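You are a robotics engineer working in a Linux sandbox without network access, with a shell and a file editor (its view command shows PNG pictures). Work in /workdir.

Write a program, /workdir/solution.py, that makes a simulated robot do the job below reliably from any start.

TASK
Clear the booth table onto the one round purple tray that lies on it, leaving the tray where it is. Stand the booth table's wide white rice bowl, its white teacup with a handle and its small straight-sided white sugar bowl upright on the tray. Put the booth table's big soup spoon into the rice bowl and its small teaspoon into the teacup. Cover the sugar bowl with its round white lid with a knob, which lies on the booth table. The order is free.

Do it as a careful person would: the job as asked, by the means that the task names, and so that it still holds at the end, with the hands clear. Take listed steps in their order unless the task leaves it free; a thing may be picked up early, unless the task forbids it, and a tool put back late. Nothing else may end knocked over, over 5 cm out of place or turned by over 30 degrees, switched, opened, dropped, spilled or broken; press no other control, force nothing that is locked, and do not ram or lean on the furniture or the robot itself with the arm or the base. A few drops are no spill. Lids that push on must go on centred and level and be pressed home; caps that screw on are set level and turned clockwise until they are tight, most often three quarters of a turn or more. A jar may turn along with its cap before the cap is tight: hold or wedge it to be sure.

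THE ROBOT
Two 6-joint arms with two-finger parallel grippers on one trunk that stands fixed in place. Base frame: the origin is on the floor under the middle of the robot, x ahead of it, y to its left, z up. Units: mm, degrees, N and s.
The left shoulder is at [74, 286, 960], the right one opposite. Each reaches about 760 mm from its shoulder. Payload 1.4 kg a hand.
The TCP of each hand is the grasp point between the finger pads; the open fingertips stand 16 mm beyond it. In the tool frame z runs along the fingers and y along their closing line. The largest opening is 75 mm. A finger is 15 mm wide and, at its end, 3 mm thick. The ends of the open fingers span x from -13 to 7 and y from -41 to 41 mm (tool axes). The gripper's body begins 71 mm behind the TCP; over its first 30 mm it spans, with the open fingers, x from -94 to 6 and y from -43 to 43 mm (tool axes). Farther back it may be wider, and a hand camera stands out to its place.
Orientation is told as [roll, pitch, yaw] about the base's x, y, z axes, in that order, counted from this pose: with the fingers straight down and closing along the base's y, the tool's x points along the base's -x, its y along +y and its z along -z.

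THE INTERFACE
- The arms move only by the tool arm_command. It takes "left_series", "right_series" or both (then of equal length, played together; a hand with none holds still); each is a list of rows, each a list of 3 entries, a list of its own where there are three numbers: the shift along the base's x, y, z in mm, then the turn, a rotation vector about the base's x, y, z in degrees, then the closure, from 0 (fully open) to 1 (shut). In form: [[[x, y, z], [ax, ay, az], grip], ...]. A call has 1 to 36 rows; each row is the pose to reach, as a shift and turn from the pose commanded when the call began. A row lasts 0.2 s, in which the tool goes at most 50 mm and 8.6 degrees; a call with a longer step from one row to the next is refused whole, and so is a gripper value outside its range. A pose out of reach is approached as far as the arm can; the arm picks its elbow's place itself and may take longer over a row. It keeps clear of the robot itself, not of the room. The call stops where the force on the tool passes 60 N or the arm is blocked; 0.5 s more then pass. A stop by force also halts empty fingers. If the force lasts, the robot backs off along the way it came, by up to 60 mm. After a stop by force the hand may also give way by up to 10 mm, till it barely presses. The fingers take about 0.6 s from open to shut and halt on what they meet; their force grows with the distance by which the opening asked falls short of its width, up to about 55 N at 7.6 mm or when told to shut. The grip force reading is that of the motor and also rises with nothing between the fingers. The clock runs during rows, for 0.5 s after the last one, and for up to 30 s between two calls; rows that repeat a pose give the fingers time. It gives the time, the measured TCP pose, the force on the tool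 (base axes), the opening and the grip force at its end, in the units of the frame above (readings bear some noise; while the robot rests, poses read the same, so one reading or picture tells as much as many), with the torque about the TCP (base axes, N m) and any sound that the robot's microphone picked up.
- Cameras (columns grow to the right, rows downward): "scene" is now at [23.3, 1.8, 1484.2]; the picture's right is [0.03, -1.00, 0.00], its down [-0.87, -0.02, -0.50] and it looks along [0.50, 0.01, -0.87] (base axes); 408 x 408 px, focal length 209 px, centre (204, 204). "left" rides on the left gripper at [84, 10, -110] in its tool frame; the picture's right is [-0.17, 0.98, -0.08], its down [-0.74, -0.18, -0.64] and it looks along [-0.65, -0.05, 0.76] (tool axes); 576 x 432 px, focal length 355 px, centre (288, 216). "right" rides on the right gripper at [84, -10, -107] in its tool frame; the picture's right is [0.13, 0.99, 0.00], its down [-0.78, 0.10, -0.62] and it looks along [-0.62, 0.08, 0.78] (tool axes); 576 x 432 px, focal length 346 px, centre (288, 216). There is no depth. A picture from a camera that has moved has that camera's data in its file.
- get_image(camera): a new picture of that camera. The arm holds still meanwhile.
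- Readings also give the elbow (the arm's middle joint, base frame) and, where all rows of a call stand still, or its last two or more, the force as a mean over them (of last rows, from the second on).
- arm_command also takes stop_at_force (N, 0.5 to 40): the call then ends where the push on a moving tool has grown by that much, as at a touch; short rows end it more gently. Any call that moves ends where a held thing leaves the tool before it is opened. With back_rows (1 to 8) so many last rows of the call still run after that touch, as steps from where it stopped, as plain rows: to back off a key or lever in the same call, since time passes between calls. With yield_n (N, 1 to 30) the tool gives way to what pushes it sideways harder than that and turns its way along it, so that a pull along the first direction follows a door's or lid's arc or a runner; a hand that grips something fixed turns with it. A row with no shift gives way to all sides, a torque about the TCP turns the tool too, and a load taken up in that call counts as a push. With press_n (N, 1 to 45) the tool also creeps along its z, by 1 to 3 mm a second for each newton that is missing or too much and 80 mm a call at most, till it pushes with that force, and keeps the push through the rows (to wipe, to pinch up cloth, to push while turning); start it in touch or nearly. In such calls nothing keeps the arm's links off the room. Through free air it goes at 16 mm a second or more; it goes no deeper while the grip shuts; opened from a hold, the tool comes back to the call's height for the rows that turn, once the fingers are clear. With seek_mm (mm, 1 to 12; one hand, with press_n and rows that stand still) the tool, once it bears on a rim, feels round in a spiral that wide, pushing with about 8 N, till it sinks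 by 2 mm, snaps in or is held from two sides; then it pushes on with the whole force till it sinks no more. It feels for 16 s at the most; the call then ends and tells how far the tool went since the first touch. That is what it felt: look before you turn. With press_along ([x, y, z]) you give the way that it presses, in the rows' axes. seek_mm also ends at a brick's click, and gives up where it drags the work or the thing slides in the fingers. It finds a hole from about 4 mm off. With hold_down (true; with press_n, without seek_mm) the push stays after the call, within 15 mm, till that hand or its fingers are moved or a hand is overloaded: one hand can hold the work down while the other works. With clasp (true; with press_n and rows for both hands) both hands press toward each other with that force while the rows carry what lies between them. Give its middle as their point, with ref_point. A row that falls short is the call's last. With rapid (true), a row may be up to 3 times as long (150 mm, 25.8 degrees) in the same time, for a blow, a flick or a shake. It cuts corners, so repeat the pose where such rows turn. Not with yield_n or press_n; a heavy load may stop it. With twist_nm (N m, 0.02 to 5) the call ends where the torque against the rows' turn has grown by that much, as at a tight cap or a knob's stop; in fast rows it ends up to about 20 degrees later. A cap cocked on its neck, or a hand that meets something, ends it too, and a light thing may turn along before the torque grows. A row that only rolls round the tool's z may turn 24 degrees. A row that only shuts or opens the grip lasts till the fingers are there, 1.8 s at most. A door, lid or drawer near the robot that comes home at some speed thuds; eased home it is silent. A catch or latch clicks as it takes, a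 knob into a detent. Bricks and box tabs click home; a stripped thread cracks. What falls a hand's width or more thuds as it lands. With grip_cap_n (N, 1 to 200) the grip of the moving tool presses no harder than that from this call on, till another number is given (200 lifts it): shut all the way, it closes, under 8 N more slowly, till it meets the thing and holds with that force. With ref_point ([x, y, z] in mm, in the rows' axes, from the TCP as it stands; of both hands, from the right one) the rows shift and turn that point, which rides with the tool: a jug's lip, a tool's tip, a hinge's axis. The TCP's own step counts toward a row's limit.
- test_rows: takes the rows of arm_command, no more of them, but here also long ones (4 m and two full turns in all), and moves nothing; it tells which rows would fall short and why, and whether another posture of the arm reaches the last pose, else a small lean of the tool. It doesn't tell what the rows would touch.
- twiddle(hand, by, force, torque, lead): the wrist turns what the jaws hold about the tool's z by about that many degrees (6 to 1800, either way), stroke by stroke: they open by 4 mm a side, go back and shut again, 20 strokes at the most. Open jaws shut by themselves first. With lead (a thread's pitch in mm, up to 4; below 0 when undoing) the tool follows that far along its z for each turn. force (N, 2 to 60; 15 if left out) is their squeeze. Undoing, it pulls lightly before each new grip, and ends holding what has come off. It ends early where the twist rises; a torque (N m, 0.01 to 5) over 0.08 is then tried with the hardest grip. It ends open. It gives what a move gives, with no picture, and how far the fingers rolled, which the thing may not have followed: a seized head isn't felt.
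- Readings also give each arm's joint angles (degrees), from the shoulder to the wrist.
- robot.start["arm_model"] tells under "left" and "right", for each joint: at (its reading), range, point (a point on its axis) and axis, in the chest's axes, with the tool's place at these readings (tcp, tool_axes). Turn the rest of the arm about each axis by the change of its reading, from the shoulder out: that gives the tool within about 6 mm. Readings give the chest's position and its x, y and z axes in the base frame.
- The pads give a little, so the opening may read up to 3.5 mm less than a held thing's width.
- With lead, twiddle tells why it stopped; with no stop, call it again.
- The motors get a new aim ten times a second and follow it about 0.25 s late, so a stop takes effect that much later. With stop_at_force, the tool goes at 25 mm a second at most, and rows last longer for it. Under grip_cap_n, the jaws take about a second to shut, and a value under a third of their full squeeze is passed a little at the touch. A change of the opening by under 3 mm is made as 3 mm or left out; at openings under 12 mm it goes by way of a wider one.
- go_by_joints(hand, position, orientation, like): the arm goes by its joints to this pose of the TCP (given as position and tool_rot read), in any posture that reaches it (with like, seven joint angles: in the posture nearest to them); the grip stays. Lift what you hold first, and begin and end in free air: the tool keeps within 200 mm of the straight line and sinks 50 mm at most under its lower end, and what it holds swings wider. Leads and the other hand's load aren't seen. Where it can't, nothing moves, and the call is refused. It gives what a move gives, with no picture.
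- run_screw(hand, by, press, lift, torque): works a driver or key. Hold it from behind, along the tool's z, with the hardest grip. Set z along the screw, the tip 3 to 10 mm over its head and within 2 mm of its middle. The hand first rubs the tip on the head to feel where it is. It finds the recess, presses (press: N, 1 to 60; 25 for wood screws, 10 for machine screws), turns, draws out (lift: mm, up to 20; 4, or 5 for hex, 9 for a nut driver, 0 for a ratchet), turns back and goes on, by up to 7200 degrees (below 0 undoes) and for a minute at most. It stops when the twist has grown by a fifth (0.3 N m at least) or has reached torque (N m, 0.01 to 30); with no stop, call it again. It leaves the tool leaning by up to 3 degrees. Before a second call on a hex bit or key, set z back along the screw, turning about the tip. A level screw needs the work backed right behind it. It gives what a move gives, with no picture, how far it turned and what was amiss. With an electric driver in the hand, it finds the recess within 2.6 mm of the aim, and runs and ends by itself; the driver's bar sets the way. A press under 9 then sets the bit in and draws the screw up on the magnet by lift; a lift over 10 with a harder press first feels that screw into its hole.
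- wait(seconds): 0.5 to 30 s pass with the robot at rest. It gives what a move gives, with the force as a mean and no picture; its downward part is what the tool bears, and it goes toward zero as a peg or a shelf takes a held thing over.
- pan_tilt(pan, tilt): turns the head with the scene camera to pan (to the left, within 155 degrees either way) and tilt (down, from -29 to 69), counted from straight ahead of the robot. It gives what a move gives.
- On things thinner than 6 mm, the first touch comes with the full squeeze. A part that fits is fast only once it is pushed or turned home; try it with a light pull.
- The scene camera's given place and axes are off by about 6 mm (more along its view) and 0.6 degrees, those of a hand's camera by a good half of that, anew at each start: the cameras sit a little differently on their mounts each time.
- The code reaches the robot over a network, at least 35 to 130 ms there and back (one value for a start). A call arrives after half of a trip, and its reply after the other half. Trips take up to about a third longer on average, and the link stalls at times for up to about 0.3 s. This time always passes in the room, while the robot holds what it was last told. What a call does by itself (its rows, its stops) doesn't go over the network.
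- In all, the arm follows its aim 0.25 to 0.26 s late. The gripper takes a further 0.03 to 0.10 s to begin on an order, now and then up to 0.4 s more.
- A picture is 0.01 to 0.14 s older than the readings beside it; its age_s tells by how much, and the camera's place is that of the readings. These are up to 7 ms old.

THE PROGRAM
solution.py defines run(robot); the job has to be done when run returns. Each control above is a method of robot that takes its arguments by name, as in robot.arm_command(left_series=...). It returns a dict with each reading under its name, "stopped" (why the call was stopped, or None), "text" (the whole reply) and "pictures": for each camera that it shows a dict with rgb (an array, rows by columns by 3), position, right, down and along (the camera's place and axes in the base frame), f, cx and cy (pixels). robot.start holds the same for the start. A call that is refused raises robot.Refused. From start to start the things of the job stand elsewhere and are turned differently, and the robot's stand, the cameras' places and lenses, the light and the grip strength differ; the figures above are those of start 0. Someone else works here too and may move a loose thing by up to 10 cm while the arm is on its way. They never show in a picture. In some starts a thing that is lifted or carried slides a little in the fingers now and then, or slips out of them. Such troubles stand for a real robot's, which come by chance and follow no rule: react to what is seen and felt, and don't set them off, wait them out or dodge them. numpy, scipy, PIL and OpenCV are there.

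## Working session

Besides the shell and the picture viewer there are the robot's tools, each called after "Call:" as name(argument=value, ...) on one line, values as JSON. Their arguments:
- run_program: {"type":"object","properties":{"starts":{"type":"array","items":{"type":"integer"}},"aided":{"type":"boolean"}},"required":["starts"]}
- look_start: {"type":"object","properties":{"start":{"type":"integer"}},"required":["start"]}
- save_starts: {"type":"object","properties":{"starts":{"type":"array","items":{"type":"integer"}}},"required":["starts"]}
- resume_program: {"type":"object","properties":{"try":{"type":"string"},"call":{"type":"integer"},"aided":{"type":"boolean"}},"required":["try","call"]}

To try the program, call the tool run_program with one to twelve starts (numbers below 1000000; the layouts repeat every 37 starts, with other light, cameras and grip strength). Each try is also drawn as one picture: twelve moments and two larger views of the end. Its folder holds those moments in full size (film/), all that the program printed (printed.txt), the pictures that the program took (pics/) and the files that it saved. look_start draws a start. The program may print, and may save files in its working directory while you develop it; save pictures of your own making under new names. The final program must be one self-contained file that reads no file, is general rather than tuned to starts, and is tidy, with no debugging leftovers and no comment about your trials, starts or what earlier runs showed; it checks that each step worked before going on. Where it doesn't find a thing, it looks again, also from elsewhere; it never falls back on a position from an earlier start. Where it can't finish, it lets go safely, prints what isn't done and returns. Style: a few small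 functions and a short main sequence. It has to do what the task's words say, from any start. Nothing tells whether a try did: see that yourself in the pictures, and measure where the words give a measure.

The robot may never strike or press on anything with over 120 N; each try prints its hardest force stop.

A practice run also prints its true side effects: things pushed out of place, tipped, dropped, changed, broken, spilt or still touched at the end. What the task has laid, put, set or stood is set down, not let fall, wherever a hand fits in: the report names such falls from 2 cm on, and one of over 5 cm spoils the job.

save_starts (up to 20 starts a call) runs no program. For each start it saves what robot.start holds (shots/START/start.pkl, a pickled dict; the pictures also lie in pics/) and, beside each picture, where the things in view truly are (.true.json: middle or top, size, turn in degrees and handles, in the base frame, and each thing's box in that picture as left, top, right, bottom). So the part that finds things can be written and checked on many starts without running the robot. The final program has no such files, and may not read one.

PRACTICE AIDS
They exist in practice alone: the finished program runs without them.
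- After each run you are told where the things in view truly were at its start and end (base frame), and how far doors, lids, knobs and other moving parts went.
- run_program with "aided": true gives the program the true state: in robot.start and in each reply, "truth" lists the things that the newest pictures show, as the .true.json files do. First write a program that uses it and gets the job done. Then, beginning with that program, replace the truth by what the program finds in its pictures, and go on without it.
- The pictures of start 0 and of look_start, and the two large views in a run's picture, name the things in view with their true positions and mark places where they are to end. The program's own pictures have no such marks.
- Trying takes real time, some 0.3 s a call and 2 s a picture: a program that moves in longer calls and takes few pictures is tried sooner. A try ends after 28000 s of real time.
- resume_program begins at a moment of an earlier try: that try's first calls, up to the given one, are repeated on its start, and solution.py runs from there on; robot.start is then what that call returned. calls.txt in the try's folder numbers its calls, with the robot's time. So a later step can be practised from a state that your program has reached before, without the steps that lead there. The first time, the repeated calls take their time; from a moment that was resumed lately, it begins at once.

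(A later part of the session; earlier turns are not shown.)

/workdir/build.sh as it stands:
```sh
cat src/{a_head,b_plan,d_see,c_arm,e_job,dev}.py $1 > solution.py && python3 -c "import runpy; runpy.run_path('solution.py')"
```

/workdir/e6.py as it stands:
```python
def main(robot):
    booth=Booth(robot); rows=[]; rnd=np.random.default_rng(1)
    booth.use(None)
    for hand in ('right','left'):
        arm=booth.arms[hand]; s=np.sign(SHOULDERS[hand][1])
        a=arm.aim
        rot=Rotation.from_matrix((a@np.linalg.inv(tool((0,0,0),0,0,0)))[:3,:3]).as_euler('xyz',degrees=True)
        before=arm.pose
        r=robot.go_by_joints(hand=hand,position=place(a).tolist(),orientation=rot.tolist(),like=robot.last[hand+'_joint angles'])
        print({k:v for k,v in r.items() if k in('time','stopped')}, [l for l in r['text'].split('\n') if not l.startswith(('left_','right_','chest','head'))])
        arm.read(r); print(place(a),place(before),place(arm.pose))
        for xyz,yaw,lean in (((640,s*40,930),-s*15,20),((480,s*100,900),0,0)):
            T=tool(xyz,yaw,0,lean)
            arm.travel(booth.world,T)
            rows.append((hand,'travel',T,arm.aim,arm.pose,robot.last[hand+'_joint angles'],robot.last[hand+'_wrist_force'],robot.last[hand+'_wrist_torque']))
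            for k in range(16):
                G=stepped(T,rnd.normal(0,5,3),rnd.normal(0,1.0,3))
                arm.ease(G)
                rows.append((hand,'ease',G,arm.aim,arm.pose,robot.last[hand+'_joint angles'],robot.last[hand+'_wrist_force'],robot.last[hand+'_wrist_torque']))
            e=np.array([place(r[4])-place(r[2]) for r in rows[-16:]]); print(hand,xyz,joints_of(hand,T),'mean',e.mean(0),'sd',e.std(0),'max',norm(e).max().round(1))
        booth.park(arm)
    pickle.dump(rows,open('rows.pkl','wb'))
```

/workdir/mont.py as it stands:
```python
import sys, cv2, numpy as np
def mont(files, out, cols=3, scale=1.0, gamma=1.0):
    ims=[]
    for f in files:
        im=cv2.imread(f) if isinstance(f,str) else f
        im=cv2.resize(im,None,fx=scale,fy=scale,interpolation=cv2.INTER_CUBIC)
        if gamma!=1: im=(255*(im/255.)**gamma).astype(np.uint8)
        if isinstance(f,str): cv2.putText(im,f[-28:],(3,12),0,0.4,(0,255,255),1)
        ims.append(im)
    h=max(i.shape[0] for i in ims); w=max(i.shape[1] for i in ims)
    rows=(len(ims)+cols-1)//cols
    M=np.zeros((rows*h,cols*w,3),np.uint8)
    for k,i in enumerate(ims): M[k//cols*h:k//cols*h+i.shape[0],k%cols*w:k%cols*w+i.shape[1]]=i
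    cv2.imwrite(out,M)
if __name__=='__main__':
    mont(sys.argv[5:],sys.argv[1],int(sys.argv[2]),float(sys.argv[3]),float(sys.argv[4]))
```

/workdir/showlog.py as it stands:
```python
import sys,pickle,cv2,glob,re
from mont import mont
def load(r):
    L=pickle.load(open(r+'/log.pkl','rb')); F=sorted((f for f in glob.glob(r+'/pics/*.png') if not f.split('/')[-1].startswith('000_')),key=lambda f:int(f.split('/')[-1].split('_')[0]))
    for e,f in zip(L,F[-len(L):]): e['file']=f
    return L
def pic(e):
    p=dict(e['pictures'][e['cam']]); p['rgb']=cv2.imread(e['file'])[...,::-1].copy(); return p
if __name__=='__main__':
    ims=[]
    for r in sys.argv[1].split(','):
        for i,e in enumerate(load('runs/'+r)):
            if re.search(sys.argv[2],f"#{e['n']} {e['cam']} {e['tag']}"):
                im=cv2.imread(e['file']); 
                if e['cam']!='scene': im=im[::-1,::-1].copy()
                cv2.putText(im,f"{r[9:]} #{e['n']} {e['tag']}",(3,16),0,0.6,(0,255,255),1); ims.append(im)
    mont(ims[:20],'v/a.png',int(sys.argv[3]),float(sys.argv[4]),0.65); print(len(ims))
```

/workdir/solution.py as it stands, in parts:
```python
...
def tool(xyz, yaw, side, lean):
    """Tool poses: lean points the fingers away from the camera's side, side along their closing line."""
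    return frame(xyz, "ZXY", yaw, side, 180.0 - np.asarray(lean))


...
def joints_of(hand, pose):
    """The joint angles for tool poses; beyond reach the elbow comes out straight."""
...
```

Call:
run_program(starts=[0,2,3], aided=true)

```text
start 0: the program ran to its end; ended at 129 s after 74 calls; force stops 0; side effects: none; picture: runs/014_start0/film.png
truly, at the start (base frame, mm): used rice bowl middle [500.0, -204.0, 779.0], turned -30.0 degrees; tray top [746.0, -49.0, 753.0], turned 61.0 degrees; used teacup middle [350.0, -115.0, 780.0], turned 103.0 degrees; sugar bowl middle [444.0, 28.0, 782.0], turned 61.0 degrees; sugar bowl lid middle [596.0, -339.0, 768.0], turned 43.0 degrees; used soup spoon middle [543.0, 274.0, 759.0], turned -132.0 degrees; teaspoon middle [264.0, 190.0, 757.0], turned -174.0 degrees; ordering sticker middle [599.0, -369.0, 750.0], turned -42.0 degrees
truly, at the end (base frame, mm): used rice bowl middle [500.0, -204.0, 779.0], turned -30.0 degrees; tray top [746.0, -49.0, 753.0], turned 61.0 degrees; used teacup middle [350.0, -115.0, 780.0], turned 103.0 degrees; sugar bowl middle [444.0, 28.0, 782.0], turned 61.0 degrees; sugar bowl lid middle [596.0, -339.0, 768.0], turned 43.0 degrees; used soup spoon middle [543.0, 274.0, 759.0], turned -132.0 degrees; teaspoon middle [264.0, 190.0, 757.0], turned -174.0 degrees
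{'stopped': None, 'time': 8.2} ['time: 8.2']
[ 195.6 -644.3 1080. ] [ 196.1 -642.6 1075.5] [ 196.  -642.7 1075.4]
right (640, np.float64(-40.0), 930) [24.4 69.9 13.8 76.6 -3.2 -8.8] mean [-100.9  -45.2    0.8] sd [6.8 3.5 2.9] max 122.5
right (480, np.float64(-100.0), 900) [ 23.3  69.6  13.8  96.6  -0.  -23.3] mean [-7.2 -3.6 -1.2] sd [6.6 3.3 2. ] max 22.0
{'stopped': None, 'time': 68.4} ['time: 68.4']
[ 169.1  656.7 1080. ] [ 171.3  655.4 1076.6] [ 169.7  656.1 1076.8]
left (640, np.float64(40.0), 930) [-24.4  69.9  13.8  76.6   3.2   8.8] mean [-99.5  45.1   0.4] sd [5.8 2.8 4.4] max 119.6
left (480, np.float64(100.0), 900) [-23.3  69.6  13.8  96.6   0.   23.3] mean [-10.5   5.1   0.3] sd [8.8 4.1 1.3] max 36.2
real 99s

start 2: the program ran to its end; ended at 124 s after 74 calls; force stops 0; side effects: none; picture: runs/014_start2/film.png
truly, at the start (base frame, mm): used rice bowl middle [496.0, -242.0, 782.0], turned 135.0 degrees; tray top [772.0, -111.0, 756.0], turned 21.0 degrees; used teacup middle [342.0, -109.0, 783.0], turned -46.0 degrees; sugar bowl middle [411.0, 6.0, 785.0], turned 30.0 degrees; sugar bowl lid middle [599.0, -382.0, 771.0], turned 39.0 degrees; used soup spoon middle [606.0, 233.0, 761.0], turned 64.0 degrees; teaspoon middle [198.0, 188.0, 759.0], turned 153.0 degrees
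truly, at the end (base frame, mm): used rice bowl middle [496.0, -242.0, 782.0], turned 135.0 degrees; tray top [772.0, -111.0, 756.0], turned 21.0 degrees; used teacup middle [342.0, -109.0, 783.0], turned -46.0 degrees; sugar bowl middle [411.0, 6.0, 785.0], turned 30.0 degrees; sugar bowl lid middle [599.0, -382.0, 771.0], turned 39.0 degrees; used soup spoon middle [606.0, 233.0, 761.0], turned 64.0 degrees; teaspoon middle [198.0, 188.0, 759.0], turned 153.0 degrees
{'stopped': None, 'time': 7.9} ['time: 7.9']
[ 184.3 -648.9 1080. ] [ 185.6 -646.3 1074.5] [ 185.1 -646.2 1074.7]
right (640, np.float64(-40.0), 930) [24.4 69.9 13.8 76.6 -3.2 -8.8] mean [-100.7  -44.8    1.2] sd [6.8 3.3 3.2] max 122.3
right (480, np.float64(-100.0), 900) [ 23.3  69.6  13.8  96.6  -0.  -23.3] mean [-10.3  -4.4  -0.2] sd [5.8 2.8 1.5] max 24.2
{'stopped': None, 'time': 65.2} ['time: 65.2']
[ 187.8  647.2 1080. ] [ 187.8  644.4 1074.7] [ 187.6  644.7 1075.1]
left (640, np.float64(40.0), 930) [-24.4  69.9  13.8  76.6   3.2   8.8] mean [-99.5  44.6   1.6] sd [6.2 2.9 4.2] max 120.1
left (480, np.float64(100.0), 900) [-23.3  69.6  13.8  96.6   0.   23.3] mean [-11.    5.3   0.1] sd [8.4 4.6 1.3] max 36.2
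real 97s

start 3: the program ran to its end; ended at 127 s after 74 calls; force stops 0; side effects: none; picture: runs/014_start3/film.png
truly, at the start (base frame, mm): used rice bowl middle [431.0, 197.0, 790.0], turned 12.0 degrees; tray top [753.0, 6.0, 764.0], turned 53.0 degrees; used teacup middle [329.0, 55.0, 791.0], turned 5.0 degrees; sugar bowl middle [524.0, -163.0, 792.0], turned -126.0 degrees; sugar bowl lid middle [636.0, -262.0, 778.0], turned 48.0 degrees; used soup spoon middle [504.0, 328.0, 769.0], turned 32.0 degrees; teaspoon middle [260.0, 193.0, 767.0], turned 17.0 degrees; ordering sticker middle [642.0, -291.0, 760.0], turned -37.0 degrees
truly, at the end (base frame, mm): used rice bowl middle [431.0, 197.0, 790.0], turned 12.0 degrees; tray top [753.0, 6.0, 764.0], turned 53.0 degrees; used teacup middle [329.0, 55.0, 791.0], turned 5.0 degrees; sugar bowl middle [524.0, -163.0, 792.0], turned -126.0 degrees; sugar bowl lid middle [636.0, -262.0, 778.0], turned 48.0 degrees; used soup spoon middle [504.0, 328.0, 769.0], turned 32.0 degrees; teaspoon middle [260.0, 193.0, 767.0], turned 17.0 degrees
{'stopped': None, 'time': 7.7} ['time: 7.7']
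[ 238.2 -624.2 1080. ] [ 239.9 -622.7 1079.1] [ 239.2 -624.2 1077.1]
right (640, np.float64(-40.0), 930) [24.4 69.9 13.8 76.6 -3.2 -8.8] mean [-100.6  -45.2   -0.4] sd [7.2 3.5 3.4] max 122.8
right (480, np.float64(-100.0), 900) [ 23.3  69.6  13.8  96.6  -0.  -23.3] mean [-7.9 -3.6 -0.5] sd [7.3 3.6 2. ] max 27.1
{'stopped': None, 'time': 66.0} ['time: 66.0']
[  76.2  687.3 1080. ] [  78.9  684.  1079.6] [  78.1  685.3 1079.4]
left (640, np.float64(40.0), 930) [-24.4  69.9  13.8  76.6   3.2   8.8] mean [-99.4  44.9   2.2] sd [6.  3.3 3.7] max 120.6
left (480, np.float64(100.0), 900) [-23.3  69.6  13.8  96.6   0.   23.3] mean [-11.2   5.1   0.1] sd [8.3 3.9 1.8] max 35.7
real 99s
```

```bash
cd /workdir && python3 - <<'EOF'
import runpy; globals().update(runpy.run_path('solution.py'))
for xyz,yaw,lean in (((600,-40,900),15,45),((580,-60,900),15,40),((400,-150,900),0,15),((594,-96,820),-19,18)):
    print(joints_of('right',tool(xyz,yaw,0,lean)))
EOF
sed -i 's/(640,s\*40,930),-s\*15,20/(600,s*40,900),-s*15,45/; s/(480,s\*100,900),0,0/(400,s*150,900),0,15/' e6.py; bash build.sh e6.py
```

```text
[27.5 47.2 65.2 23.3 -8.8 -8.9]
[26.2 44.2 67.8 28.5 -7.2 -8.6]
[ 23.8  19.9  98.7  47.7  -6.  -23.1]
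[ 21.5  78.9  13.8  73.5 -11.6 -39.1]
```

```bash
cd /workdir && sed -i 's/(600,s\*40,900)/(632,s*40,900)/' e6.py; bash build.sh e6.py
```

```text
(no output)
```

Call:
run_program(starts=[0,2,3], aided=true)

```text
start 0: the program ran to its end; ended at 129 s after 74 calls; force stops 0; side effects: none; picture: runs/015_start0/film.png
truly, at the start (base frame, mm): used rice bowl middle [500.0, -204.0, 779.0], turned -30.0 degrees; tray top [746.0, -49.0, 753.0], turned 61.0 degrees; used teacup middle [350.0, -115.0, 780.0], turned 103.0 degrees; sugar bowl middle [444.0, 28.0, 782.0], turned 61.0 degrees; sugar bowl lid middle [596.0, -339.0, 768.0], turned 43.0 degrees; used soup spoon middle [543.0, 274.0, 759.0], turned -132.0 degrees; teaspoon middle [264.0, 190.0, 757.0], turned -174.0 degrees; ordering sticker middle [599.0, -369.0, 750.0], turned -42.0 degrees
truly, at the end (base frame, mm): used rice bowl middle [500.0, -204.0, 779.0], turned -30.0 degrees; tray top [746.0, -49.0, 753.0], turned 61.0 degrees; used teacup middle [350.0, -115.0, 780.0], turned 103.0 degrees; sugar bowl middle [444.0, 28.0, 782.0], turned 61.0 degrees; sugar bowl lid middle [596.0, -339.0, 768.0], turned 43.0 degrees; used soup spoon middle [543.0, 274.0, 759.0], turned -132.0 degrees; teaspoon middle [264.0, 190.0, 757.0], turned -174.0 degrees
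{'stopped': None, 'time': 8.2} ['time: 8.2']
[ 195.6 -644.3 1080. ] [ 196.1 -642.6 1075.5] [ 195.8 -643.1 1075.9]
right (632, np.float64(-40.0), 900) [25.9 56.1 48.9 30.5 -7.7 -7.8] mean [-0.4 -0.3 -0.1] sd [0.6 0.5 1.5] max 3.0
right (400, np.float64(-150.0), 900) [ 23.8  19.9  98.7  47.7  -6.  -23.1] mean [-0.2 -0.1  0.6] sd [1.  0.6 1.3] max 4.6
{'stopped': None, 'time': 68.5} ['time: 68.5']
[ 169.1  656.7 1080. ] [ 171.3  655.4 1076.6] [ 169.8  656.4 1076.8]
left (632, np.float64(40.0), 900) [-25.9  56.1  48.9  30.5   7.7   7.8] mean [-0.   0.2 -0.2] sd [0.7 0.8 1.9] max 5.9
left (400, np.float64(150.0), 900) [-23.8  19.9  98.7  47.7   6.   23.1] mean [-0.7  0.1  0.6] sd [0.6 0.7 1.2] max 3.2
real 99s

start 2: the program ran to its end; ended at 125 s after 74 calls; force stops 0; side effects: none; picture: runs/015_start2/film.png
truly, at the start (base frame, mm): used rice bowl middle [496.0, -242.0, 782.0], turned 135.0 degrees; tray top [772.0, -111.0, 756.0], turned 21.0 degrees; used teacup middle [342.0, -109.0, 783.0], turned -46.0 degrees; sugar bowl middle [411.0, 6.0, 785.0], turned 30.0 degrees; sugar bowl lid middle [599.0, -382.0, 771.0], turned 39.0 degrees; used soup spoon middle [606.0, 233.0, 761.0], turned 64.0 degrees; teaspoon middle [198.0, 188.0, 759.0], turned 153.0 degrees
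truly, at the end (base frame, mm): used rice bowl middle [496.0, -242.0, 782.0], turned 135.0 degrees; tray top [772.0, -111.0, 756.0], turned 21.0 degrees; used teacup middle [342.0, -109.0, 783.0], turned -46.0 degrees; sugar bowl middle [411.0, 6.0, 785.0], turned 30.0 degrees; sugar bowl lid middle [599.0, -382.0, 771.0], turned 39.0 degrees; used soup spoon middle [606.0, 233.0, 761.0], turned 64.0 degrees; teaspoon middle [198.0, 188.0, 759.0], turned 153.0 degrees
{'stopped': None, 'time': 8.1} ['time: 8.1']
[ 184.3 -648.9 1080. ] [ 185.5 -646.4 1075.4] [ 185.4 -646.7 1075.3]
right (632, np.float64(-40.0), 900) [25.9 56.1 48.9 30.5 -7.7 -7.8] mean [-0.6 -0.5 -0.9] sd [0.8 0.8 2.1] max 7.0
right (400, np.float64(-150.0), 900) [ 23.8  19.9  98.7  47.7  -6.  -23.1] mean [-0.4 -0.2  0.4] sd [0.7 0.5 1.2] max 2.8
{'stopped': None, 'time': 66.7} ['time: 66.7']
[ 187.8  647.2 1080. ] [ 187.8  644.4 1074.7] [ 187.5  644.7 1075. ]
left (632, np.float64(40.0), 900) [-25.9  56.1  48.9  30.5   7.7   7.8] mean [-0.5 -0.1 -0.9] sd [0.7 0.6 2.2] max 5.4
left (400, np.float64(150.0), 900) [-23.8  19.9  98.7  47.7   6.   23.1] mean [-0.6  0.2  0.5] sd [0.6 0.6 1.3] max 3.0
real 100s

start 3: the program ran to its end; ended at 128 s after 74 calls; force stops 0; side effects: none; picture: runs/015_start3/film.png
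truly, at the start (base frame, mm): used rice bowl middle [431.0, 197.0, 790.0], turned 12.0 degrees; tray top [753.0, 6.0, 764.0], turned 53.0 degrees; used teacup middle [329.0, 55.0, 791.0], turned 5.0 degrees; sugar bowl middle [524.0, -163.0, 792.0], turned -126.0 degrees; sugar bowl lid middle [636.0, -262.0, 778.0], turned 48.0 degrees; used soup spoon middle [504.0, 328.0, 769.0], turned 32.0 degrees; teaspoon middle [260.0, 193.0, 767.0], turned 17.0 degrees; ordering sticker middle [642.0, -291.0, 760.0], turned -37.0 degrees
truly, at the end (base frame, mm): used rice bowl middle [431.0, 197.0, 790.0], turned 12.0 degrees; tray top [753.0, 6.0, 764.0], turned 53.0 degrees; used teacup middle [329.0, 55.0, 791.0], turned 5.0 degrees; sugar bowl middle [524.0, -163.0, 792.0], turned -126.0 degrees; sugar bowl lid middle [636.0, -262.0, 778.0], turned 48.0 degrees; used soup spoon middle [504.0, 328.0, 769.0], turned 32.0 degrees; teaspoon middle [260.0, 193.0, 767.0], turned 17.0 degrees
{'stopped': None, 'time': 7.8} ['time: 7.8']
[ 238.2 -624.2 1080. ] [ 240.  -621.7 1079.7] [ 238.5 -623.8 1078.7]
right (632, np.float64(-40.0), 900) [25.9 56.1 48.9 30.5 -7.7 -7.8] mean [-0.2 -0.6 -0. ] sd [0.6 0.8 2.1] max 4.8
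right (400, np.float64(-150.0), 900) [ 23.8  19.9  98.7  47.7  -6.  -23.1] mean [-0.5 -0.3  0.2] sd [0.7 0.6 1.2] max 2.5
{'stopped': None, 'time': 67.6} ['time: 67.6']
[  76.2  687.3 1080. ] [  78.8  684.6 1079.9] [  78.4  684.6 1079.9]
left (632, np.float64(40.0), 900) [-25.9  56.1  48.9  30.5   7.7   7.8] mean [ 0.   0.1 -0. ] sd [0.8 0.5 1.5] max 3.6
left (400, np.float64(150.0), 900) [-23.8  19.9  98.7  47.7   6.   23.1] mean [-0.3 -0.1  0.5] sd [0.8 0.5 1.3] max 2.8
real 100s
```

```bash
cd /workdir && cat > t_lag.py <<'EOF'
import runpy,sys,glob; globals().update(runpy.run_path('solution.py'))
np.set_printoptions(precision=2)
for d in sorted(glob.glob(sys.argv[1])):
    rows=pickle.load(open(d+'/rows.pkl','rb'))
    for b in range(0,len(rows),17):
        R=rows[b:b+17]; h=R[0][0]
        q=joints_of(h,np.array([r[4] for r in R])); a=joints_of(h,np.array([r[3] for r in R])); 
        e=(a-q)[1:]; s=np.diff(q,axis=0)
        up=np.array([e[s[:,j]>0.12,j].mean() for j in range(6)]); dn=np.array([e[s[:,j]<-0.12,j].mean() for j in range(6)])
        sd=np.array([np.r_[e[s[:,j]>0.12,j]-up[j],e[s[:,j]<-0.12,j]-dn[j]].std() for j in range(6)])
        print(d[-6:],h[0],'c',(up+dn)/2,'w',(up-dn)/2,'sd',sd)
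EOF
python3 t_lag.py 'runs/015*'; sed 's/        r=robot.go_by_joints.*/        r=robot.last/' e6.py > e7.py; bash build.sh e7.py
```

```text
start0 r c [ 0.   -0.03 -0.24  0.08  0.02 -0.03] w [0.19 1.03 0.73 0.69 0.39 0.28] sd [0.06 0.24 0.56 0.43 0.15 0.12]
start0 r c [ 0.01 -0.16  0.   -0.02 -0.01 -0.03] w [0.2  0.64 0.41 0.31 0.35 0.32] sd [0.11 0.15 0.25 0.2  0.17 0.13]
start0 l c [-0.02 -0.09 -0.11  0.14 -0.01 -0.01] w [0.23 0.96 0.58 0.49 0.34 0.35] sd [0.1  0.24 0.37 0.31 0.18 0.11]
start0 l c [ 0.01 -0.08 -0.09 -0.03  0.05 -0.04] w [0.23 0.67 0.47 0.31 0.33 0.29] sd [0.12 0.16 0.21 0.17 0.18 0.12]
start2 r c [ 0.03 -0.06 -0.34  0.14 -0.02  0.03] w [0.19 1.   0.59 0.56 0.27 0.27] sd [0.09 0.39 0.76 0.51 0.12 0.13]
start2 r c [ 0.   -0.09 -0.15  0.09  0.    0.01] w [0.23 0.68 0.41 0.31 0.38 0.3 ] sd [0.09 0.14 0.27 0.17 0.12 0.16]
start2 l c [ 0.01 -0.16 -0.06  0.02  0.04  0.01] w [0.18 0.93 0.54 0.51 0.26 0.35] sd [0.06 0.27 0.3  0.29 0.14 0.18]
start2 l c [-0.01 -0.06 -0.14  0.04  0.05 -0.03] w [0.21 0.69 0.52 0.34 0.39 0.35] sd [0.1  0.14 0.21 0.19 0.13 0.14]
start3 r c [ 0.07 -0.09 -0.11 -0.   -0.08  0.01] w [0.19 1.08 0.7  0.63 0.28 0.25] sd [0.05 0.24 0.48 0.34 0.13 0.13]
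start3 r c [ 0.   -0.09 -0.21  0.1  -0.   -0.05] w [0.21 0.71 0.54 0.35 0.32 0.27] sd [0.09 0.24 0.32 0.34 0.17 0.13]
start3 l c [-0.   -0.18  0.09 -0.04 -0.06 -0.03] w [0.17 0.87 0.3  0.32 0.28 0.31] sd [0.05 0.24 0.58 0.41 0.15 0.13]
start3 l c [ 0.01 -0.14 -0.13  0.1   0.07 -0.05] w [0.23 0.67 0.53 0.36 0.36 0.33] sd [0.09 0.18 0.25 0.21 0.16 0.13]
```

Call:
run_program(starts=[0,2], aided=true)

```text
start 0: the program ran to its end; ended at 127 s after 72 calls; force stops 0; side effects: none; picture: runs/016_start0/film.png
truly, at the start (base frame, mm): used rice bowl middle [500.0, -204.0, 779.0], turned -30.0 degrees; tray top [746.0, -49.0, 753.0], turned 61.0 degrees; used teacup middle [350.0, -115.0, 780.0], turned 103.0 degrees; sugar bowl middle [444.0, 28.0, 782.0], turned 61.0 degrees; sugar bowl lid middle [596.0, -339.0, 768.0], turned 43.0 degrees; used soup spoon middle [543.0, 274.0, 759.0], turned -132.0 degrees; teaspoon middle [264.0, 190.0, 757.0], turned -174.0 degrees; ordering sticker middle [599.0, -369.0, 750.0], turned -42.0 degrees
truly, at the end (base frame, mm): used rice bowl middle [500.0, -204.0, 779.0], turned -30.0 degrees; tray top [746.0, -49.0, 753.0], turned 61.0 degrees; used teacup middle [350.0, -115.0, 780.0], turned 103.0 degrees; sugar bowl middle [444.0, 28.0, 782.0], turned 61.0 degrees; sugar bowl lid middle [596.0, -339.0, 768.0], turned 43.0 degrees; used soup spoon middle [543.0, 274.0, 759.0], turned -132.0 degrees; teaspoon middle [264.0, 190.0, 757.0], turned -174.0 degrees
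{'stopped': None, 'time': 7.4} ['time: 7.4', "right joints allow a turn about the tool's z of: [120.0, -120.0]"]
[ 195.6 -644.3 1080. ] [ 196.1 -642.6 1075.5] [ 196.1 -642.6 1075.5]
right (632, np.float64(-40.0), 900) [25.9 56.1 48.9 30.5 -7.7 -7.8] mean [-0.8 -0.4 -0. ] sd [0.6 0.8 1.8] max 4.0
right (400, np.float64(-150.0), 900) [ 23.8  19.9  98.7  47.7  -6.  -23.1] mean [-0.6 -0.4  0.7] sd [0.7 0.5 0.9] max 2.3
{'stopped': None, 'time': 66.8} ['time: 66.8', "right joints allow a turn about the tool's z of: [120.0, -120.0]"]
[ 169.1  656.7 1080. ] [ 171.3  655.4 1076.6] [ 171.4  655.4 1076.5]
left (632, np.float64(40.0), 900) [-25.9  56.1  48.9  30.5   7.7   7.8] mean [-0.4  0.2 -0.9] sd [0.6 0.6 1.8] max 3.8
left (400, np.float64(150.0), 900) [-23.8  19.9  98.7  47.7   6.   23.1] mean [-0.9  0.1  0.3] sd [0.7 0.5 1.7] max 4.3
real 94s

start 2: the program ran to its end; ended at 124 s after 72 calls; force stops 0; side effects: none; picture: runs/016_start2/film.png
truly, at the start (base frame, mm): used rice bowl middle [496.0, -242.0, 782.0], turned 135.0 degrees; tray top [772.0, -111.0, 756.0], turned 21.0 degrees; used teacup middle [342.0, -109.0, 783.0], turned -46.0 degrees; sugar bowl middle [411.0, 6.0, 785.0], turned 30.0 degrees; sugar bowl lid middle [599.0, -382.0, 771.0], turned 39.0 degrees; used soup spoon middle [606.0, 233.0, 761.0], turned 64.0 degrees; teaspoon middle [198.0, 188.0, 759.0], turned 153.0 degrees
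truly, at the end (base frame, mm): used rice bowl middle [496.0, -242.0, 782.0], turned 135.0 degrees; tray top [772.0, -111.0, 756.0], turned 21.0 degrees; used teacup middle [342.0, -109.0, 783.0], turned -46.0 degrees; sugar bowl middle [411.0, 6.0, 785.0], turned 30.0 degrees; sugar bowl lid middle [599.0, -382.0, 771.0], turned 39.0 degrees; used soup spoon middle [606.0, 233.0, 761.0], turned 64.0 degrees; teaspoon middle [198.0, 188.0, 759.0], turned 153.0 degrees
{'stopped': None, 'time': 7.3} ['time: 7.3', "right joints allow a turn about the tool's z of: [120.0, -120.0]"]
[ 184.3 -648.9 1080. ] [ 185.5 -646.4 1075.4] [ 185.5 -646.4 1075.4]
right (632, np.float64(-40.0), 900) [25.9 56.1 48.9 30.5 -7.7 -7.8] mean [-0.2 -0.2 -0.4] sd [0.8 0.8 1.5] max 3.9
right (400, np.float64(-150.0), 900) [ 23.8  19.9  98.7  47.7  -6.  -23.1] mean [-0.4  0.1  0.3] sd [0.7 0.5 1.2] max 2.6
{'stopped': None, 'time': 65.9} ['time: 65.9', "right joints allow a turn about the tool's z of: [120.0, -120.0]"]
[ 187.8  647.2 1080. ] [ 187.8  644.4 1074.7] [ 187.8  644.4 1074.8]
left (632, np.float64(40.0), 900) [-25.9  56.1  48.9  30.5   7.7   7.8] mean [-0.3  0.  -0.6] sd [0.6 0.9 1.6] max 3.9
left (400, np.float64(150.0), 900) [-23.8  19.9  98.7  47.7   6.   23.1] mean [-0.7  0.4  0.3] sd [0.4 0.7 1.3] max 3.3
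real 91s
```

```bash
cd /workdir && cat sl.py; for s in 0 1 2 3; do echo == $s; grep "^#" runs/013_start$s/trace.txt | grep -E "lid|under" | grep -v survey | cut -c1-220; done
```

```text
from lab import *
ims=[]
for r in sys.argv[1].split(','):
  for r in sorted(glob.glob('runs/'+r)):
    for e in load(r):
        if re.search(sys.argv[2],f"#{e['n']} {e['cam']} {e['tag']}"):
            k=float(sys.argv[4]); im=draw(view_of(e),[(n,P,(0,255,0) if n!='lid' else (0,0,255)) for n,P,s,w in e['found']],'',k,False)
            cv2.putText(im,f"{r[14:]} #{e['n']} {e['tag']}",(3,14),0,0.5,(0,255,255),1); ims.append(im)
mont(ims[:24],'v/a.png',int(sys.argv[3])); print(len(ims))
== 0
#   90 observe lid 0.76 [ 601.5 -342.3  772.3] yaw -0 tilt [-2.5  1.4] ([596.0, -339.0, 768.0], 43.0, 0, [750.0, 786.0])
# 90 MOVE lid right 1.6  [60.  0. 50.] [15.  0. 50.]
#   94 observe lid 0.76 [ 601.9 -346.3  777.5] yaw 0 tilt [-3.  -0.8] ([596.0, -339.0, 768.0], 43.0, 0, [750.0, 786.0])
#   96 observe lid 0.65 [ 600.3 -344.2  770.7] yaw 0 tilt [-3.  -2.4] ([596.0, -339.0, 768.0], 43.0, 0, [750.0, 786.0])
#   98 observe lid 0.75 [ 598.8 -343.3  770.2] yaw 0 tilt [-0.9 -4.1] ([596.0, -339.0, 768.0], 43.0, 0, [750.0, 786.0])
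#   100 gripped 18.6 lid 0.00 [ 599.3 -341.1  772.4] yaw 0 tilt [ 0.4 -0.9] ([599.0, -338.0, 768.0], 43.0, 1, [750.0, 787.0])
#   103 held lid 0.65 [ 699.2 -171.8  888.8] yaw -45 tilt [-1.9 -2.5] ([697.0, -176.0, 877.0], -2.0, 4, [855.0, 899.0])
#   103 under sugar bowl 0.56 [ 700.2 -173.4  800.7] yaw -45 tilt [-0.5 -3.1] ([699.0, -174.0, 786.0], -16.0, 0, [753.0, 818.0])
#   105 held lid 0.48 [ 696.1 -172.1  863.8] yaw -45 tilt [-0.6 -2.7] ([687.0, -176.0, 853.0], -3.0, 5, [831.0, 876.0])
#   105 under sugar bowl 0.39 [ 700.1 -175.3  800.7] yaw -45 tilt [-0.7 -3.4] ([699.0, -174.0, 786.0], -16.0, 0, [753.0, 818.0])
#   107 held lid 0.49 [ 693.2 -175.7  861.6] yaw -45 tilt [-1.3 -2. ] ([683.0, -179.0, 851.0], -2.0, 6, [829.0, 874.0])
#   107 under sugar bowl 0.33 [ 699.8 -174.4  800.3] yaw -45 tilt [-1.  -4.5] ([699.0, -174.0, 786.0], -16.0, 0, [753.0, 818.0])
# 109    lid at 8 [-3.8 -0.7  3.8] ([682.0, -179.0, 837.0], -2.0, 4, [816.0, 859.0]) ([699.0, -174.0, 786.0], -16.0, 0, [753.0, 818.0])
# 110    lid at 3 [-1.7  0.2  1.7] ([685.0, -179.0, 837.0], -2.0, 3, [816.0, 858.0]) ([699.0, -174.0, 786.0], -16.0, 0, [753.0, 819.0])
# 111    lid at -2 [-0.6 -0.7  2. ] ([686.0, -179.0, 837.0], -2.0, 3, [816.0, 858.0]) ([699.0, -174.0, 786.0], -16.0, 0, [753.0, 818.0])
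#   114 seated lid 0.66 [ 689.7 -177.   848.1] yaw -45 tilt [-0.8 -3.3] ([685.0, -180.0, 836.0], -2.0, 0, [818.0, 854.0])
# 114    lid tilt 1.2 [-2.2 -7.  71.4] ([685.0, -180.0, 836.0], -2.0, 0, [818.0, 854.0]) ([699.0, -174.0, 786.0], -16.0, 0, [753.0, 818.0])
== 1
#   92 observe lid 0.76 [ 590.1 -375.   772.3] yaw 0 tilt [0.2 2.2] ([583.0, -373.0, 773.0], 39.0, 0, [755.0, 791.0])
# 92 MOVE lid right 0.6  [-15.   0.  30.] [15.  0. 30.]
#   96 observe lid 0.76 [ 591.8 -383.9  767.2] yaw 0 tilt [-2.  -5.2] ([583.0, -373.0, 773.0], 39.0, 0, [755.0, 791.0])
#   98 observe lid 0.82 [ 590.5 -373.4  773.4] yaw -0 tilt [ 0.3 -3. ] ([583.0, -373.0, 773.0], 39.0, 0, [755.0, 791.0])
#   100 observe lid 0.66 [ 591.7 -373.7  772.5] yaw 0 tilt [-2.  -5.1] ([583.0, -373.0, 773.0], 39.0, 0, [755.0, 791.0])
#   102 gripped 18.3 lid 0.00 [ 593.9 -372.9  776. ] yaw 0 tilt [-0.2 -0.9] ([587.0, -373.0, 774.0], 39.0, 0, [755.0, 792.0])
#   105 held lid 0.69 [ 622.4 -192.3  888.2] yaw 30 tilt [-0.7  1.4] ([617.0, -198.0, 888.0], 68.0, 1, [869.0, 906.0])
#   105 under sugar bowl 0.67 [ 622.1 -178.7  794.5] yaw 30 tilt [ 1.4 -2.7] ([614.0, -186.0, 791.0], -31.0, 0, [759.0, 824.0])
#   107 held lid 0.74 [ 617.7 -180.   869.3] yaw 30 tilt [ 1.6 -2.9] ([611.0, -187.0, 867.0], 69.0, 4, [845.0, 888.0])
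#   107 under sugar bowl 0.51 [ 621.9 -177.5  795.5] yaw 30 tilt [ 2.2 -2.6] ([614.0, -186.0, 791.0], -31.0, 0, [759.0, 824.0])
#   109 held lid 0.72 [ 619.4 -181.2  865.4] yaw 30 tilt [ 2.6 -2.4] ([613.0, -185.0, 864.0], 69.0, 4, [843.0, 886.0])
#   109 under sugar bowl 0.51 [ 620.8 -181.3  795.3] yaw 30 tilt [ 2.1 -2.4] ([614.0, -186.0, 791.0], -31.0, 0, [759.0, 824.0])
# 111    lid at 8 [-2.6 -0.3  8.3] ([610.0, -187.0, 846.0], 69.0, 3, [825.0, 867.0]) ([614.0, -186.0, 791.0], -31.0, 0, [759.0, 824.0])
# 112    lid at 3 [-0.6 -0.2  5.1] ([612.0, -187.0, 843.0], 69.0, 4, [821.0, 864.0]) ([614.0, -186.0, 791.0], -31.0, 0, [759.0, 824.0])
# 113    lid at -2 [-0.  -0.  -0.6] ([612.0, -187.0, 837.0], 69.0, 4, [816.0, 859.0]) ([614.0, -186.0, 791.0], -31.0, 0, [759.0, 824.0])
#   116 seated lid 0.55 [ 621.9 -180.6  836.3] yaw 30 tilt [ 2.6 -6.3] ([613.0, -186.0, 835.0], 69.0, 0, [817.0, 853.0])
# 116    lid tilt 3.9 [ 4.2  0.2 63.8] ([613.0, -186.0, 835.0], 69.0, 0, [817.0, 853.0]) ([614.0, -186.0, 791.0], -31.0, 0, [759.0, 824.0])
== 2
#   152 observe lid 0.73 [ 608.4 -383.4  782.1] yaw 0 tilt [1.6 4.1] ([599.0, -382.0, 771.0], 39.0, 0, [753.0, 789.0])
# 152 MOVE lid right 1.1  [45.  0. 40.] [15.  0. 40.]
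#   156 observe lid 0.72 [ 596.3 -381.8  778.8] yaw -0 tilt [-1.  1.] ([599.0, -382.0, 771.0], 39.0, 0, [753.0, 789.0])
#   158 observe lid 0.70 [ 594.1 -384.1  775.3] yaw 0 tilt [2.9 0.2] ([599.0, -382.0, 771.0], 39.0, 0, [753.0, 789.0])
#   160 observe lid 0.76 [ 593.9 -386.3  777. ] yaw 0 tilt [2.8 0.8] ([599.0, -382.0, 771.0], 39.0, 0, [753.0, 789.0])
#   162 gripped 19.1 lid 0.00 [ 594.1 -388.5  774.3] yaw 0 tilt [-0.3 -0.6] ([599.0, -381.0, 771.0], 39.0, 0, [752.0, 789.0])
#   165 held lid 0.59 [ 641.4 -136.2  882.7] yaw -30 tilt [3.1 0.6] ([644.0, -140.0, 878.0], 8.0, 1, [859.0, 897.0])
#   165 under sugar bowl 0.67 [ 641.7 -131.4  796.2] yaw -30 tilt [ 3.5 -0.8] ([648.0, -139.0, 789.0], 28.0, 0, [756.0, 821.0])
#   167 held lid 0.64 [ 631.7 -140.4  856.4] yaw -30 tilt [1.2 2.1] ([634.0, -145.0, 850.0], 8.0, 2, [830.0, 870.0])
#   167 under sugar bowl 0.37 [ 642.9 -131.8  795.8] yaw -30 tilt [ 3.1 -1.3] ([648.0, -139.0, 789.0], 28.0, 0, [756.0, 821.0])
#   169 held lid 0.66 [ 633.6 -139.9  849.5] yaw -30 tilt [1.7 0.1] ([636.0, -143.0, 843.0], 8.0, 1, [824.0, 862.0])
#   169 under sugar bowl 0.21 [ 641.2 -134.1  795.1] yaw -30 tilt [ 2.7 -2.1] ([648.0, -139.0, 789.0], 28.0, 0, [756.0, 821.0])
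# 169 Trouble: the sugar bowl is not under the lid
#   171 held lid 0.60 [ 595.  -386.4  810.9] yaw -0 tilt [0.4 0.4] ([596.0, -386.0, 806.0], 32.0, 3, [786.0, 827.0])
#   175 down lid 0.00 [ 586.6 -394.7  785.3] yaw 0 tilt [-1.6  0.2] ([592.0, -387.0, 776.0], 33.0, 4, [755.0, 798.0])
#   185 observe lid 0.74 [ 600.9 -389.7  781.2] yaw 0 tilt [1.8 3.5] ([592.0, -389.0, 771.0], 33.0, 0, [753.0, 789.0])
# 185 MOVE lid right 1.6  [45.  0. 45.] [45.  0. 45.]
#   189 observe lid 0.74 [ 590.6 -387.2  770.5] yaw -0 tilt [ 2.2 -4.4] ([592.0, -389.0, 771.0], 33.0, 0, [753.0, 789.0])
#   191 observe lid 0.74 [ 586.2 -392.9  776.4] yaw 0 tilt [2.2 1.1] ([592.0, -389.0, 771.0], 33.0, 0, [753.0, 789.0])
#   193 observe lid 0.78 [ 586.9 -392.5  776.7] yaw 0 tilt [2.9 0.1] ([592.0, -389.0, 771.0], 33.0, 0, [753.0, 789.0])
#   195 gripped 0.0 lid 0.00 [ 586.  -394.3  772.5] yaw -0 tilt [ 0.2 -0.5] ([602.0, -379.0, 771.0], 25.0, 0, [753.0, 789.0])
# 195 Trouble: the fingers missed the lid
#   202 observe lid 0.73 [ 611.3 -380.7  782.2] yaw 0 tilt [1.5 3.7] ([602.0, -379.0, 771.0], 25.0, 0, [753.0, 789.0])
# 202 MOVE lid right 1.7  [-60.   0.  45.] [45.  0. 45.]
#   206 observe lid 0.75 [ 608.5 -377.9  774. ] yaw -0 tilt [ 2.3 -2.2] ([602.0, -379.0, 771.0], 25.0, 0, [753.0, 789.0])
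#   208 observe lid 0.68 [ 609.4 -373.4  773.7] yaw -0 tilt [ 1.  -3.6] ([602.0, -379.0, 771.0], 25.0, 0, [753.0, 789.0])
#   210 observe lid 0.71 [ 608.6 -374.8  772.6] yaw -0 tilt [ 2.4 -2.7] ([602.0, -379.0, 771.0], 25.0, 0, [753.0, 789.0])
#   212 gripped 18.7 lid 0.00 [ 612.2 -378.3  771.1] yaw -0 tilt [-0.4 -1.1] ([609.0, -379.0, 771.0], 25.0, 2, [751.0, 791.0])
#   215 held lid 0.58 [ 635.1 -145.7  885.1] yaw 104 tilt [-0.3  2.1] ([640.0, -147.0, 879.0], 129.0, 4, [856.0, 901.0])
#   215 under sugar bowl 0.73 [ 637.7 -135.8  797.5] yaw 105 tilt [3.  0.6] ([647.0, -139.0, 789.0], 28.0, 0, [756.0, 821.0])
#   217 held lid 0.50 [ 622.5 -151.3  865.2] yaw 104 tilt [6.5 4.1] ([636.0, -144.0, 852.0], 130.0, 2, [832.0, 872.0])
#   217 under sugar bowl 0.24 [ 641.1 -137.6  799.1] yaw 105 tilt [4.3 2.2] ([647.0, -139.0, 789.0], 28.0, 0, [756.0, 821.0])
# 217 Trouble: the sugar bowl is not under the lid
#   219 held lid 0.62 [ 603.8 -373.   810.2] yaw 1 tilt [0.5 0.8] ([599.0, -373.0, 808.0], 27.0, 4, [786.0, 829.0])
#   222 down lid 0.00 [ 605.2 -376.1  777.5] yaw 0 tilt [-0.1  1.3] ([601.0, -376.0, 777.0], 26.0, 4, [755.0, 798.0])
== 3
#   76 observe lid 0.74 [ 643.8 -254.1  784.7] yaw -0 tilt [-0.7  2.4] ([636.0, -262.0, 778.0], 48.0, 0, [760.0, 796.0])
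# 76 MOVE lid right 1.6  [30.  0. 50.] [30.  0. 50.]
#   80 observe lid 0.75 [ 645.9 -260.6  786.6] yaw -0 tilt [ 1.3 -3.5] ([636.0, -262.0, 778.0], 48.0, 0, [760.0, 796.0])
#   82 observe lid 0.69 [ 639.5 -262.   787.5] yaw -0 tilt [ 0. -1.] ([636.0, -262.0, 778.0], 48.0, 0, [760.0, 796.0])
#   84 observe lid 0.68 [ 637.5 -264.6  788.2] yaw -0 tilt [ 1.5 -3.3] ([636.0, -262.0, 778.0], 48.0, 0, [760.0, 796.0])
#   86 gripped 18.3 lid 0.00 [ 636.  -265.3  788.6] yaw 0 tilt [-0.1  0.2] ([636.0, -262.0, 778.0], 48.0, 0, [760.0, 796.0])
#   89 held lid 0.57 [634.2  -8.6 904.5] yaw -0 tilt [ 2.  -3.5] ([630.0, -16.0, 893.0], 48.0, 2, [874.0, 912.0])
#   89 under sugar bowl 0.68 [628.3  -9.8 809.3] yaw -0 tilt [ 3.  -2.9] ([627.0, -18.0, 796.0], -121.0, 0, [764.0, 829.0])
#   91 held lid 0.49 [620.4 -16.4 880.4] yaw -0 tilt [ 2.1 -2.4] ([616.0, -20.0, 868.0], 48.0, 1, [849.0, 887.0])
#   91 under sugar bowl 0.49 [629.  -12.9 810.7] yaw -0 tilt [ 3.3 -3.3] ([627.0, -18.0, 796.0], -121.0, 0, [764.0, 829.0])
#   93 held lid 0.51 [622.9 -17.1 878.1] yaw -0 tilt [ 2.5 -2. ] ([618.0, -21.0, 866.0], 48.0, 0, [848.0, 884.0])
#   93 under sugar bowl 0.52 [628.3 -13.3 810.6] yaw -0 tilt [ 3.2 -3.4] ([627.0, -18.0, 796.0], -121.0, 0, [764.0, 829.0])
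# 95    lid at 8 [-2.7 -1.9  4.6] ([619.0, -22.0, 847.0], 48.0, 1, [829.0, 866.0]) ([627.0, -18.0, 796.0], -121.0, 0, [764.0, 829.0])
# 96    lid at 3 [-1.3 -0.6  4.3] ([621.0, -21.0, 847.0], 48.0, 1, [829.0, 866.0]) ([627.0, -18.0, 796.0], -121.0, 0, [764.0, 829.0])
# 97    lid at -2 [1.2 1.  1.1] ([624.0, -20.0, 844.0], 47.0, 1, [825.0, 864.0]) ([625.0, -19.0, 796.0], -121.0, 0, [764.0, 829.0])
#   100 seated lid 0.66 [624.  -17.2 854.2] yaw -0 tilt [ 2.  -0.1] ([625.0, -19.0, 840.0], 47.0, 0, [822.0, 858.0])
# 100    lid tilt 3.5 [-2.2 -1.7 67. ] ([625.0, -19.0, 840.0], 47.0, 0, [822.0, 858.0]) ([624.0, -19.0, 796.0], -121.0, 0, [764.0, 829.0])
```

```bash
cd /workdir && python3 sl.py 'runs/013_*' 'under|seated' 4 0.8
```

```text
Traceback (most recent call last):
  File "/workdir/sl.py", line 9, in <module>
    mont(ims[:24],'v/a.png',int(sys.argv[3])); print(len(ims))
    ~~~~^^^^^^^^^^^^^^^^^^^^^^^^^^^^^^^^^^^^^
  File "/workdir/mont.py", line 10, in mont
    h=max(i.shape[0] for i in ims); w=max(i.shape[1] for i in ims)
ValueError: max() iterable argument is empty
```

```bash
cd /workdir && python3 sl.py '013_*' 'under|seated' 4 0.8; cat lab.py; sed -n '/^101 /,/^114 /p' runs/013_start0/trace.txt | grep -v "^#"
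```

```text
17
import os
os.environ['OMP_NUM_THREADS']=os.environ['OPENBLAS_NUM_THREADS']='1'
import sys,time,glob,re
exec(''.join(open('src/%s.py'%f).read() for f in ('a_head','b_plan','c_arm','d_see','dev')))
from showlog import load,pic
from mont import mont
def hand_pose(e,h=None):
    h=h or e['cam']; return frame(e[h+'_position'],'xyz',*e[h+'_tool_rot'])@tool((0,0,0),0,0,0)
def view_of(e):
    return View(pic(e),hand_hulls(hand_pose(e),e[e['cam']+'_grip_width']) if e['cam']!='scene' else ())
def draw(v,items,text='',k=1,mask=True):
    im=(255*np.clip((v.rgb[...,::-1]-4)/np.percentile(v.rgb,99.5),0,1)**0.65).astype(np.uint8).copy()
    if mask: im[(cv2.dilate(v.shown,np.ones((2,2)))>v.shown)]=(255,0,255)
    im=cv2.resize(im,None,fx=k,fy=k,interpolation=cv2.INTER_CUBIC)
    for n,P,col in items:
        o=outline_in(v,n,P,1,0) if isinstance(n,str) else n; p=carried(P,o[:,:3]); t=o[:,3:6]@P[:3,:3].T; p=p+o[:,6:7]*unit(np.cross(p-v.eye,t))
        for a,b in (v.pixels(p)+0.5)*k-0.5:
            if abs(a)<5000 and abs(b)<5000: cv2.circle(im,(int(round(a*16)),int(round(b*16))),20,col,-1,cv2.LINE_AA,4)
    if v.light.shape[0]!=v.light.shape[1]: im=im[::-1,::-1].copy()
    cv2.putText(im,text,(3,18),0,0.65,(0,255,255),2); return im
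def tilt(P): return np.degrees(np.arccos(min(P[2,2],1)))
RUNS=sorted(glob.glob('runs/008_*'),key=lambda r:int(r.split('start')[1]))
101 210.2 r 7 [ 5.9 -4.4 44.6] [590.9, -350.3, 809.2] [1.2, -49.5, 59.1] F [3.3, -1.2, -3.8] w 18.6 54.8 
102 213.2 r 12 [ 95.3 180.3  85.1] [688.4, -174.0, 905.8] [-0.2, -49.5, 15.4] F [-10.9, -1.7, -2.9] w 18.6 55.0 
103 image right 
104 215.7 r 4 [-6.4 -3.6 -5.9] [679.6, -176.8, 883.4] [1.8, -48.4, 13.4] F [9.4, 1.9, -1.1] w 18.6 55.3 
105 image right 
106 217.4 r 3 [-5.6 -4.4 -5.5] [676.1, -179.9, 881.2] [1.7, -47.9, 13.7] F [9.3, 1.4, -0.9] w 18.6 55.0 
107 image right 
108 219.4 r 4 [ -2.4   4.4 -13.2] [672.5, -178.1, 867.2] [1.3, -48.7, 14.0] F [6.0, 1.4, -1.5] w 18.6 55.0 
109 220.8 r 4 [ 0.7 -1.7 -6.2] [674.6, -178.7, 866.3] [1.5, -49.4, 14.0] F [6.9, 0.4, -1.2] w 18.6 55.2 
110 222.8 r 7 [ -2.1  -0.5 -21.7] [676.7, -177.8, 864.2] [0.9, -50.1, 14.3] F [-5.5, -1.3, 1.1] w 18.6 55.5 
111 224.0 r 3 [ 2.5 -0.7 -1.8] [677.8, -178.7, 864.5] [1.0, -50.4, 14.1] F [-4.3, -0.6, 1.3] w 18.6 55.4 
112 225.4 r 3 [0. 0. 0.] [677.8, -178.7, 864.5] [1.0, -50.4, 14.1] F [-3.6, -0.4, 1.7] w 34.8 0.0 
113 227.6 r 8 [ 0.9 -0.6 49.9] [676.6, -178.4, 891.3] [1.0, -50.0, 14.2] F [9.8, 1.4, -1.5] w 34.8 0.1 
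114 image right 
```

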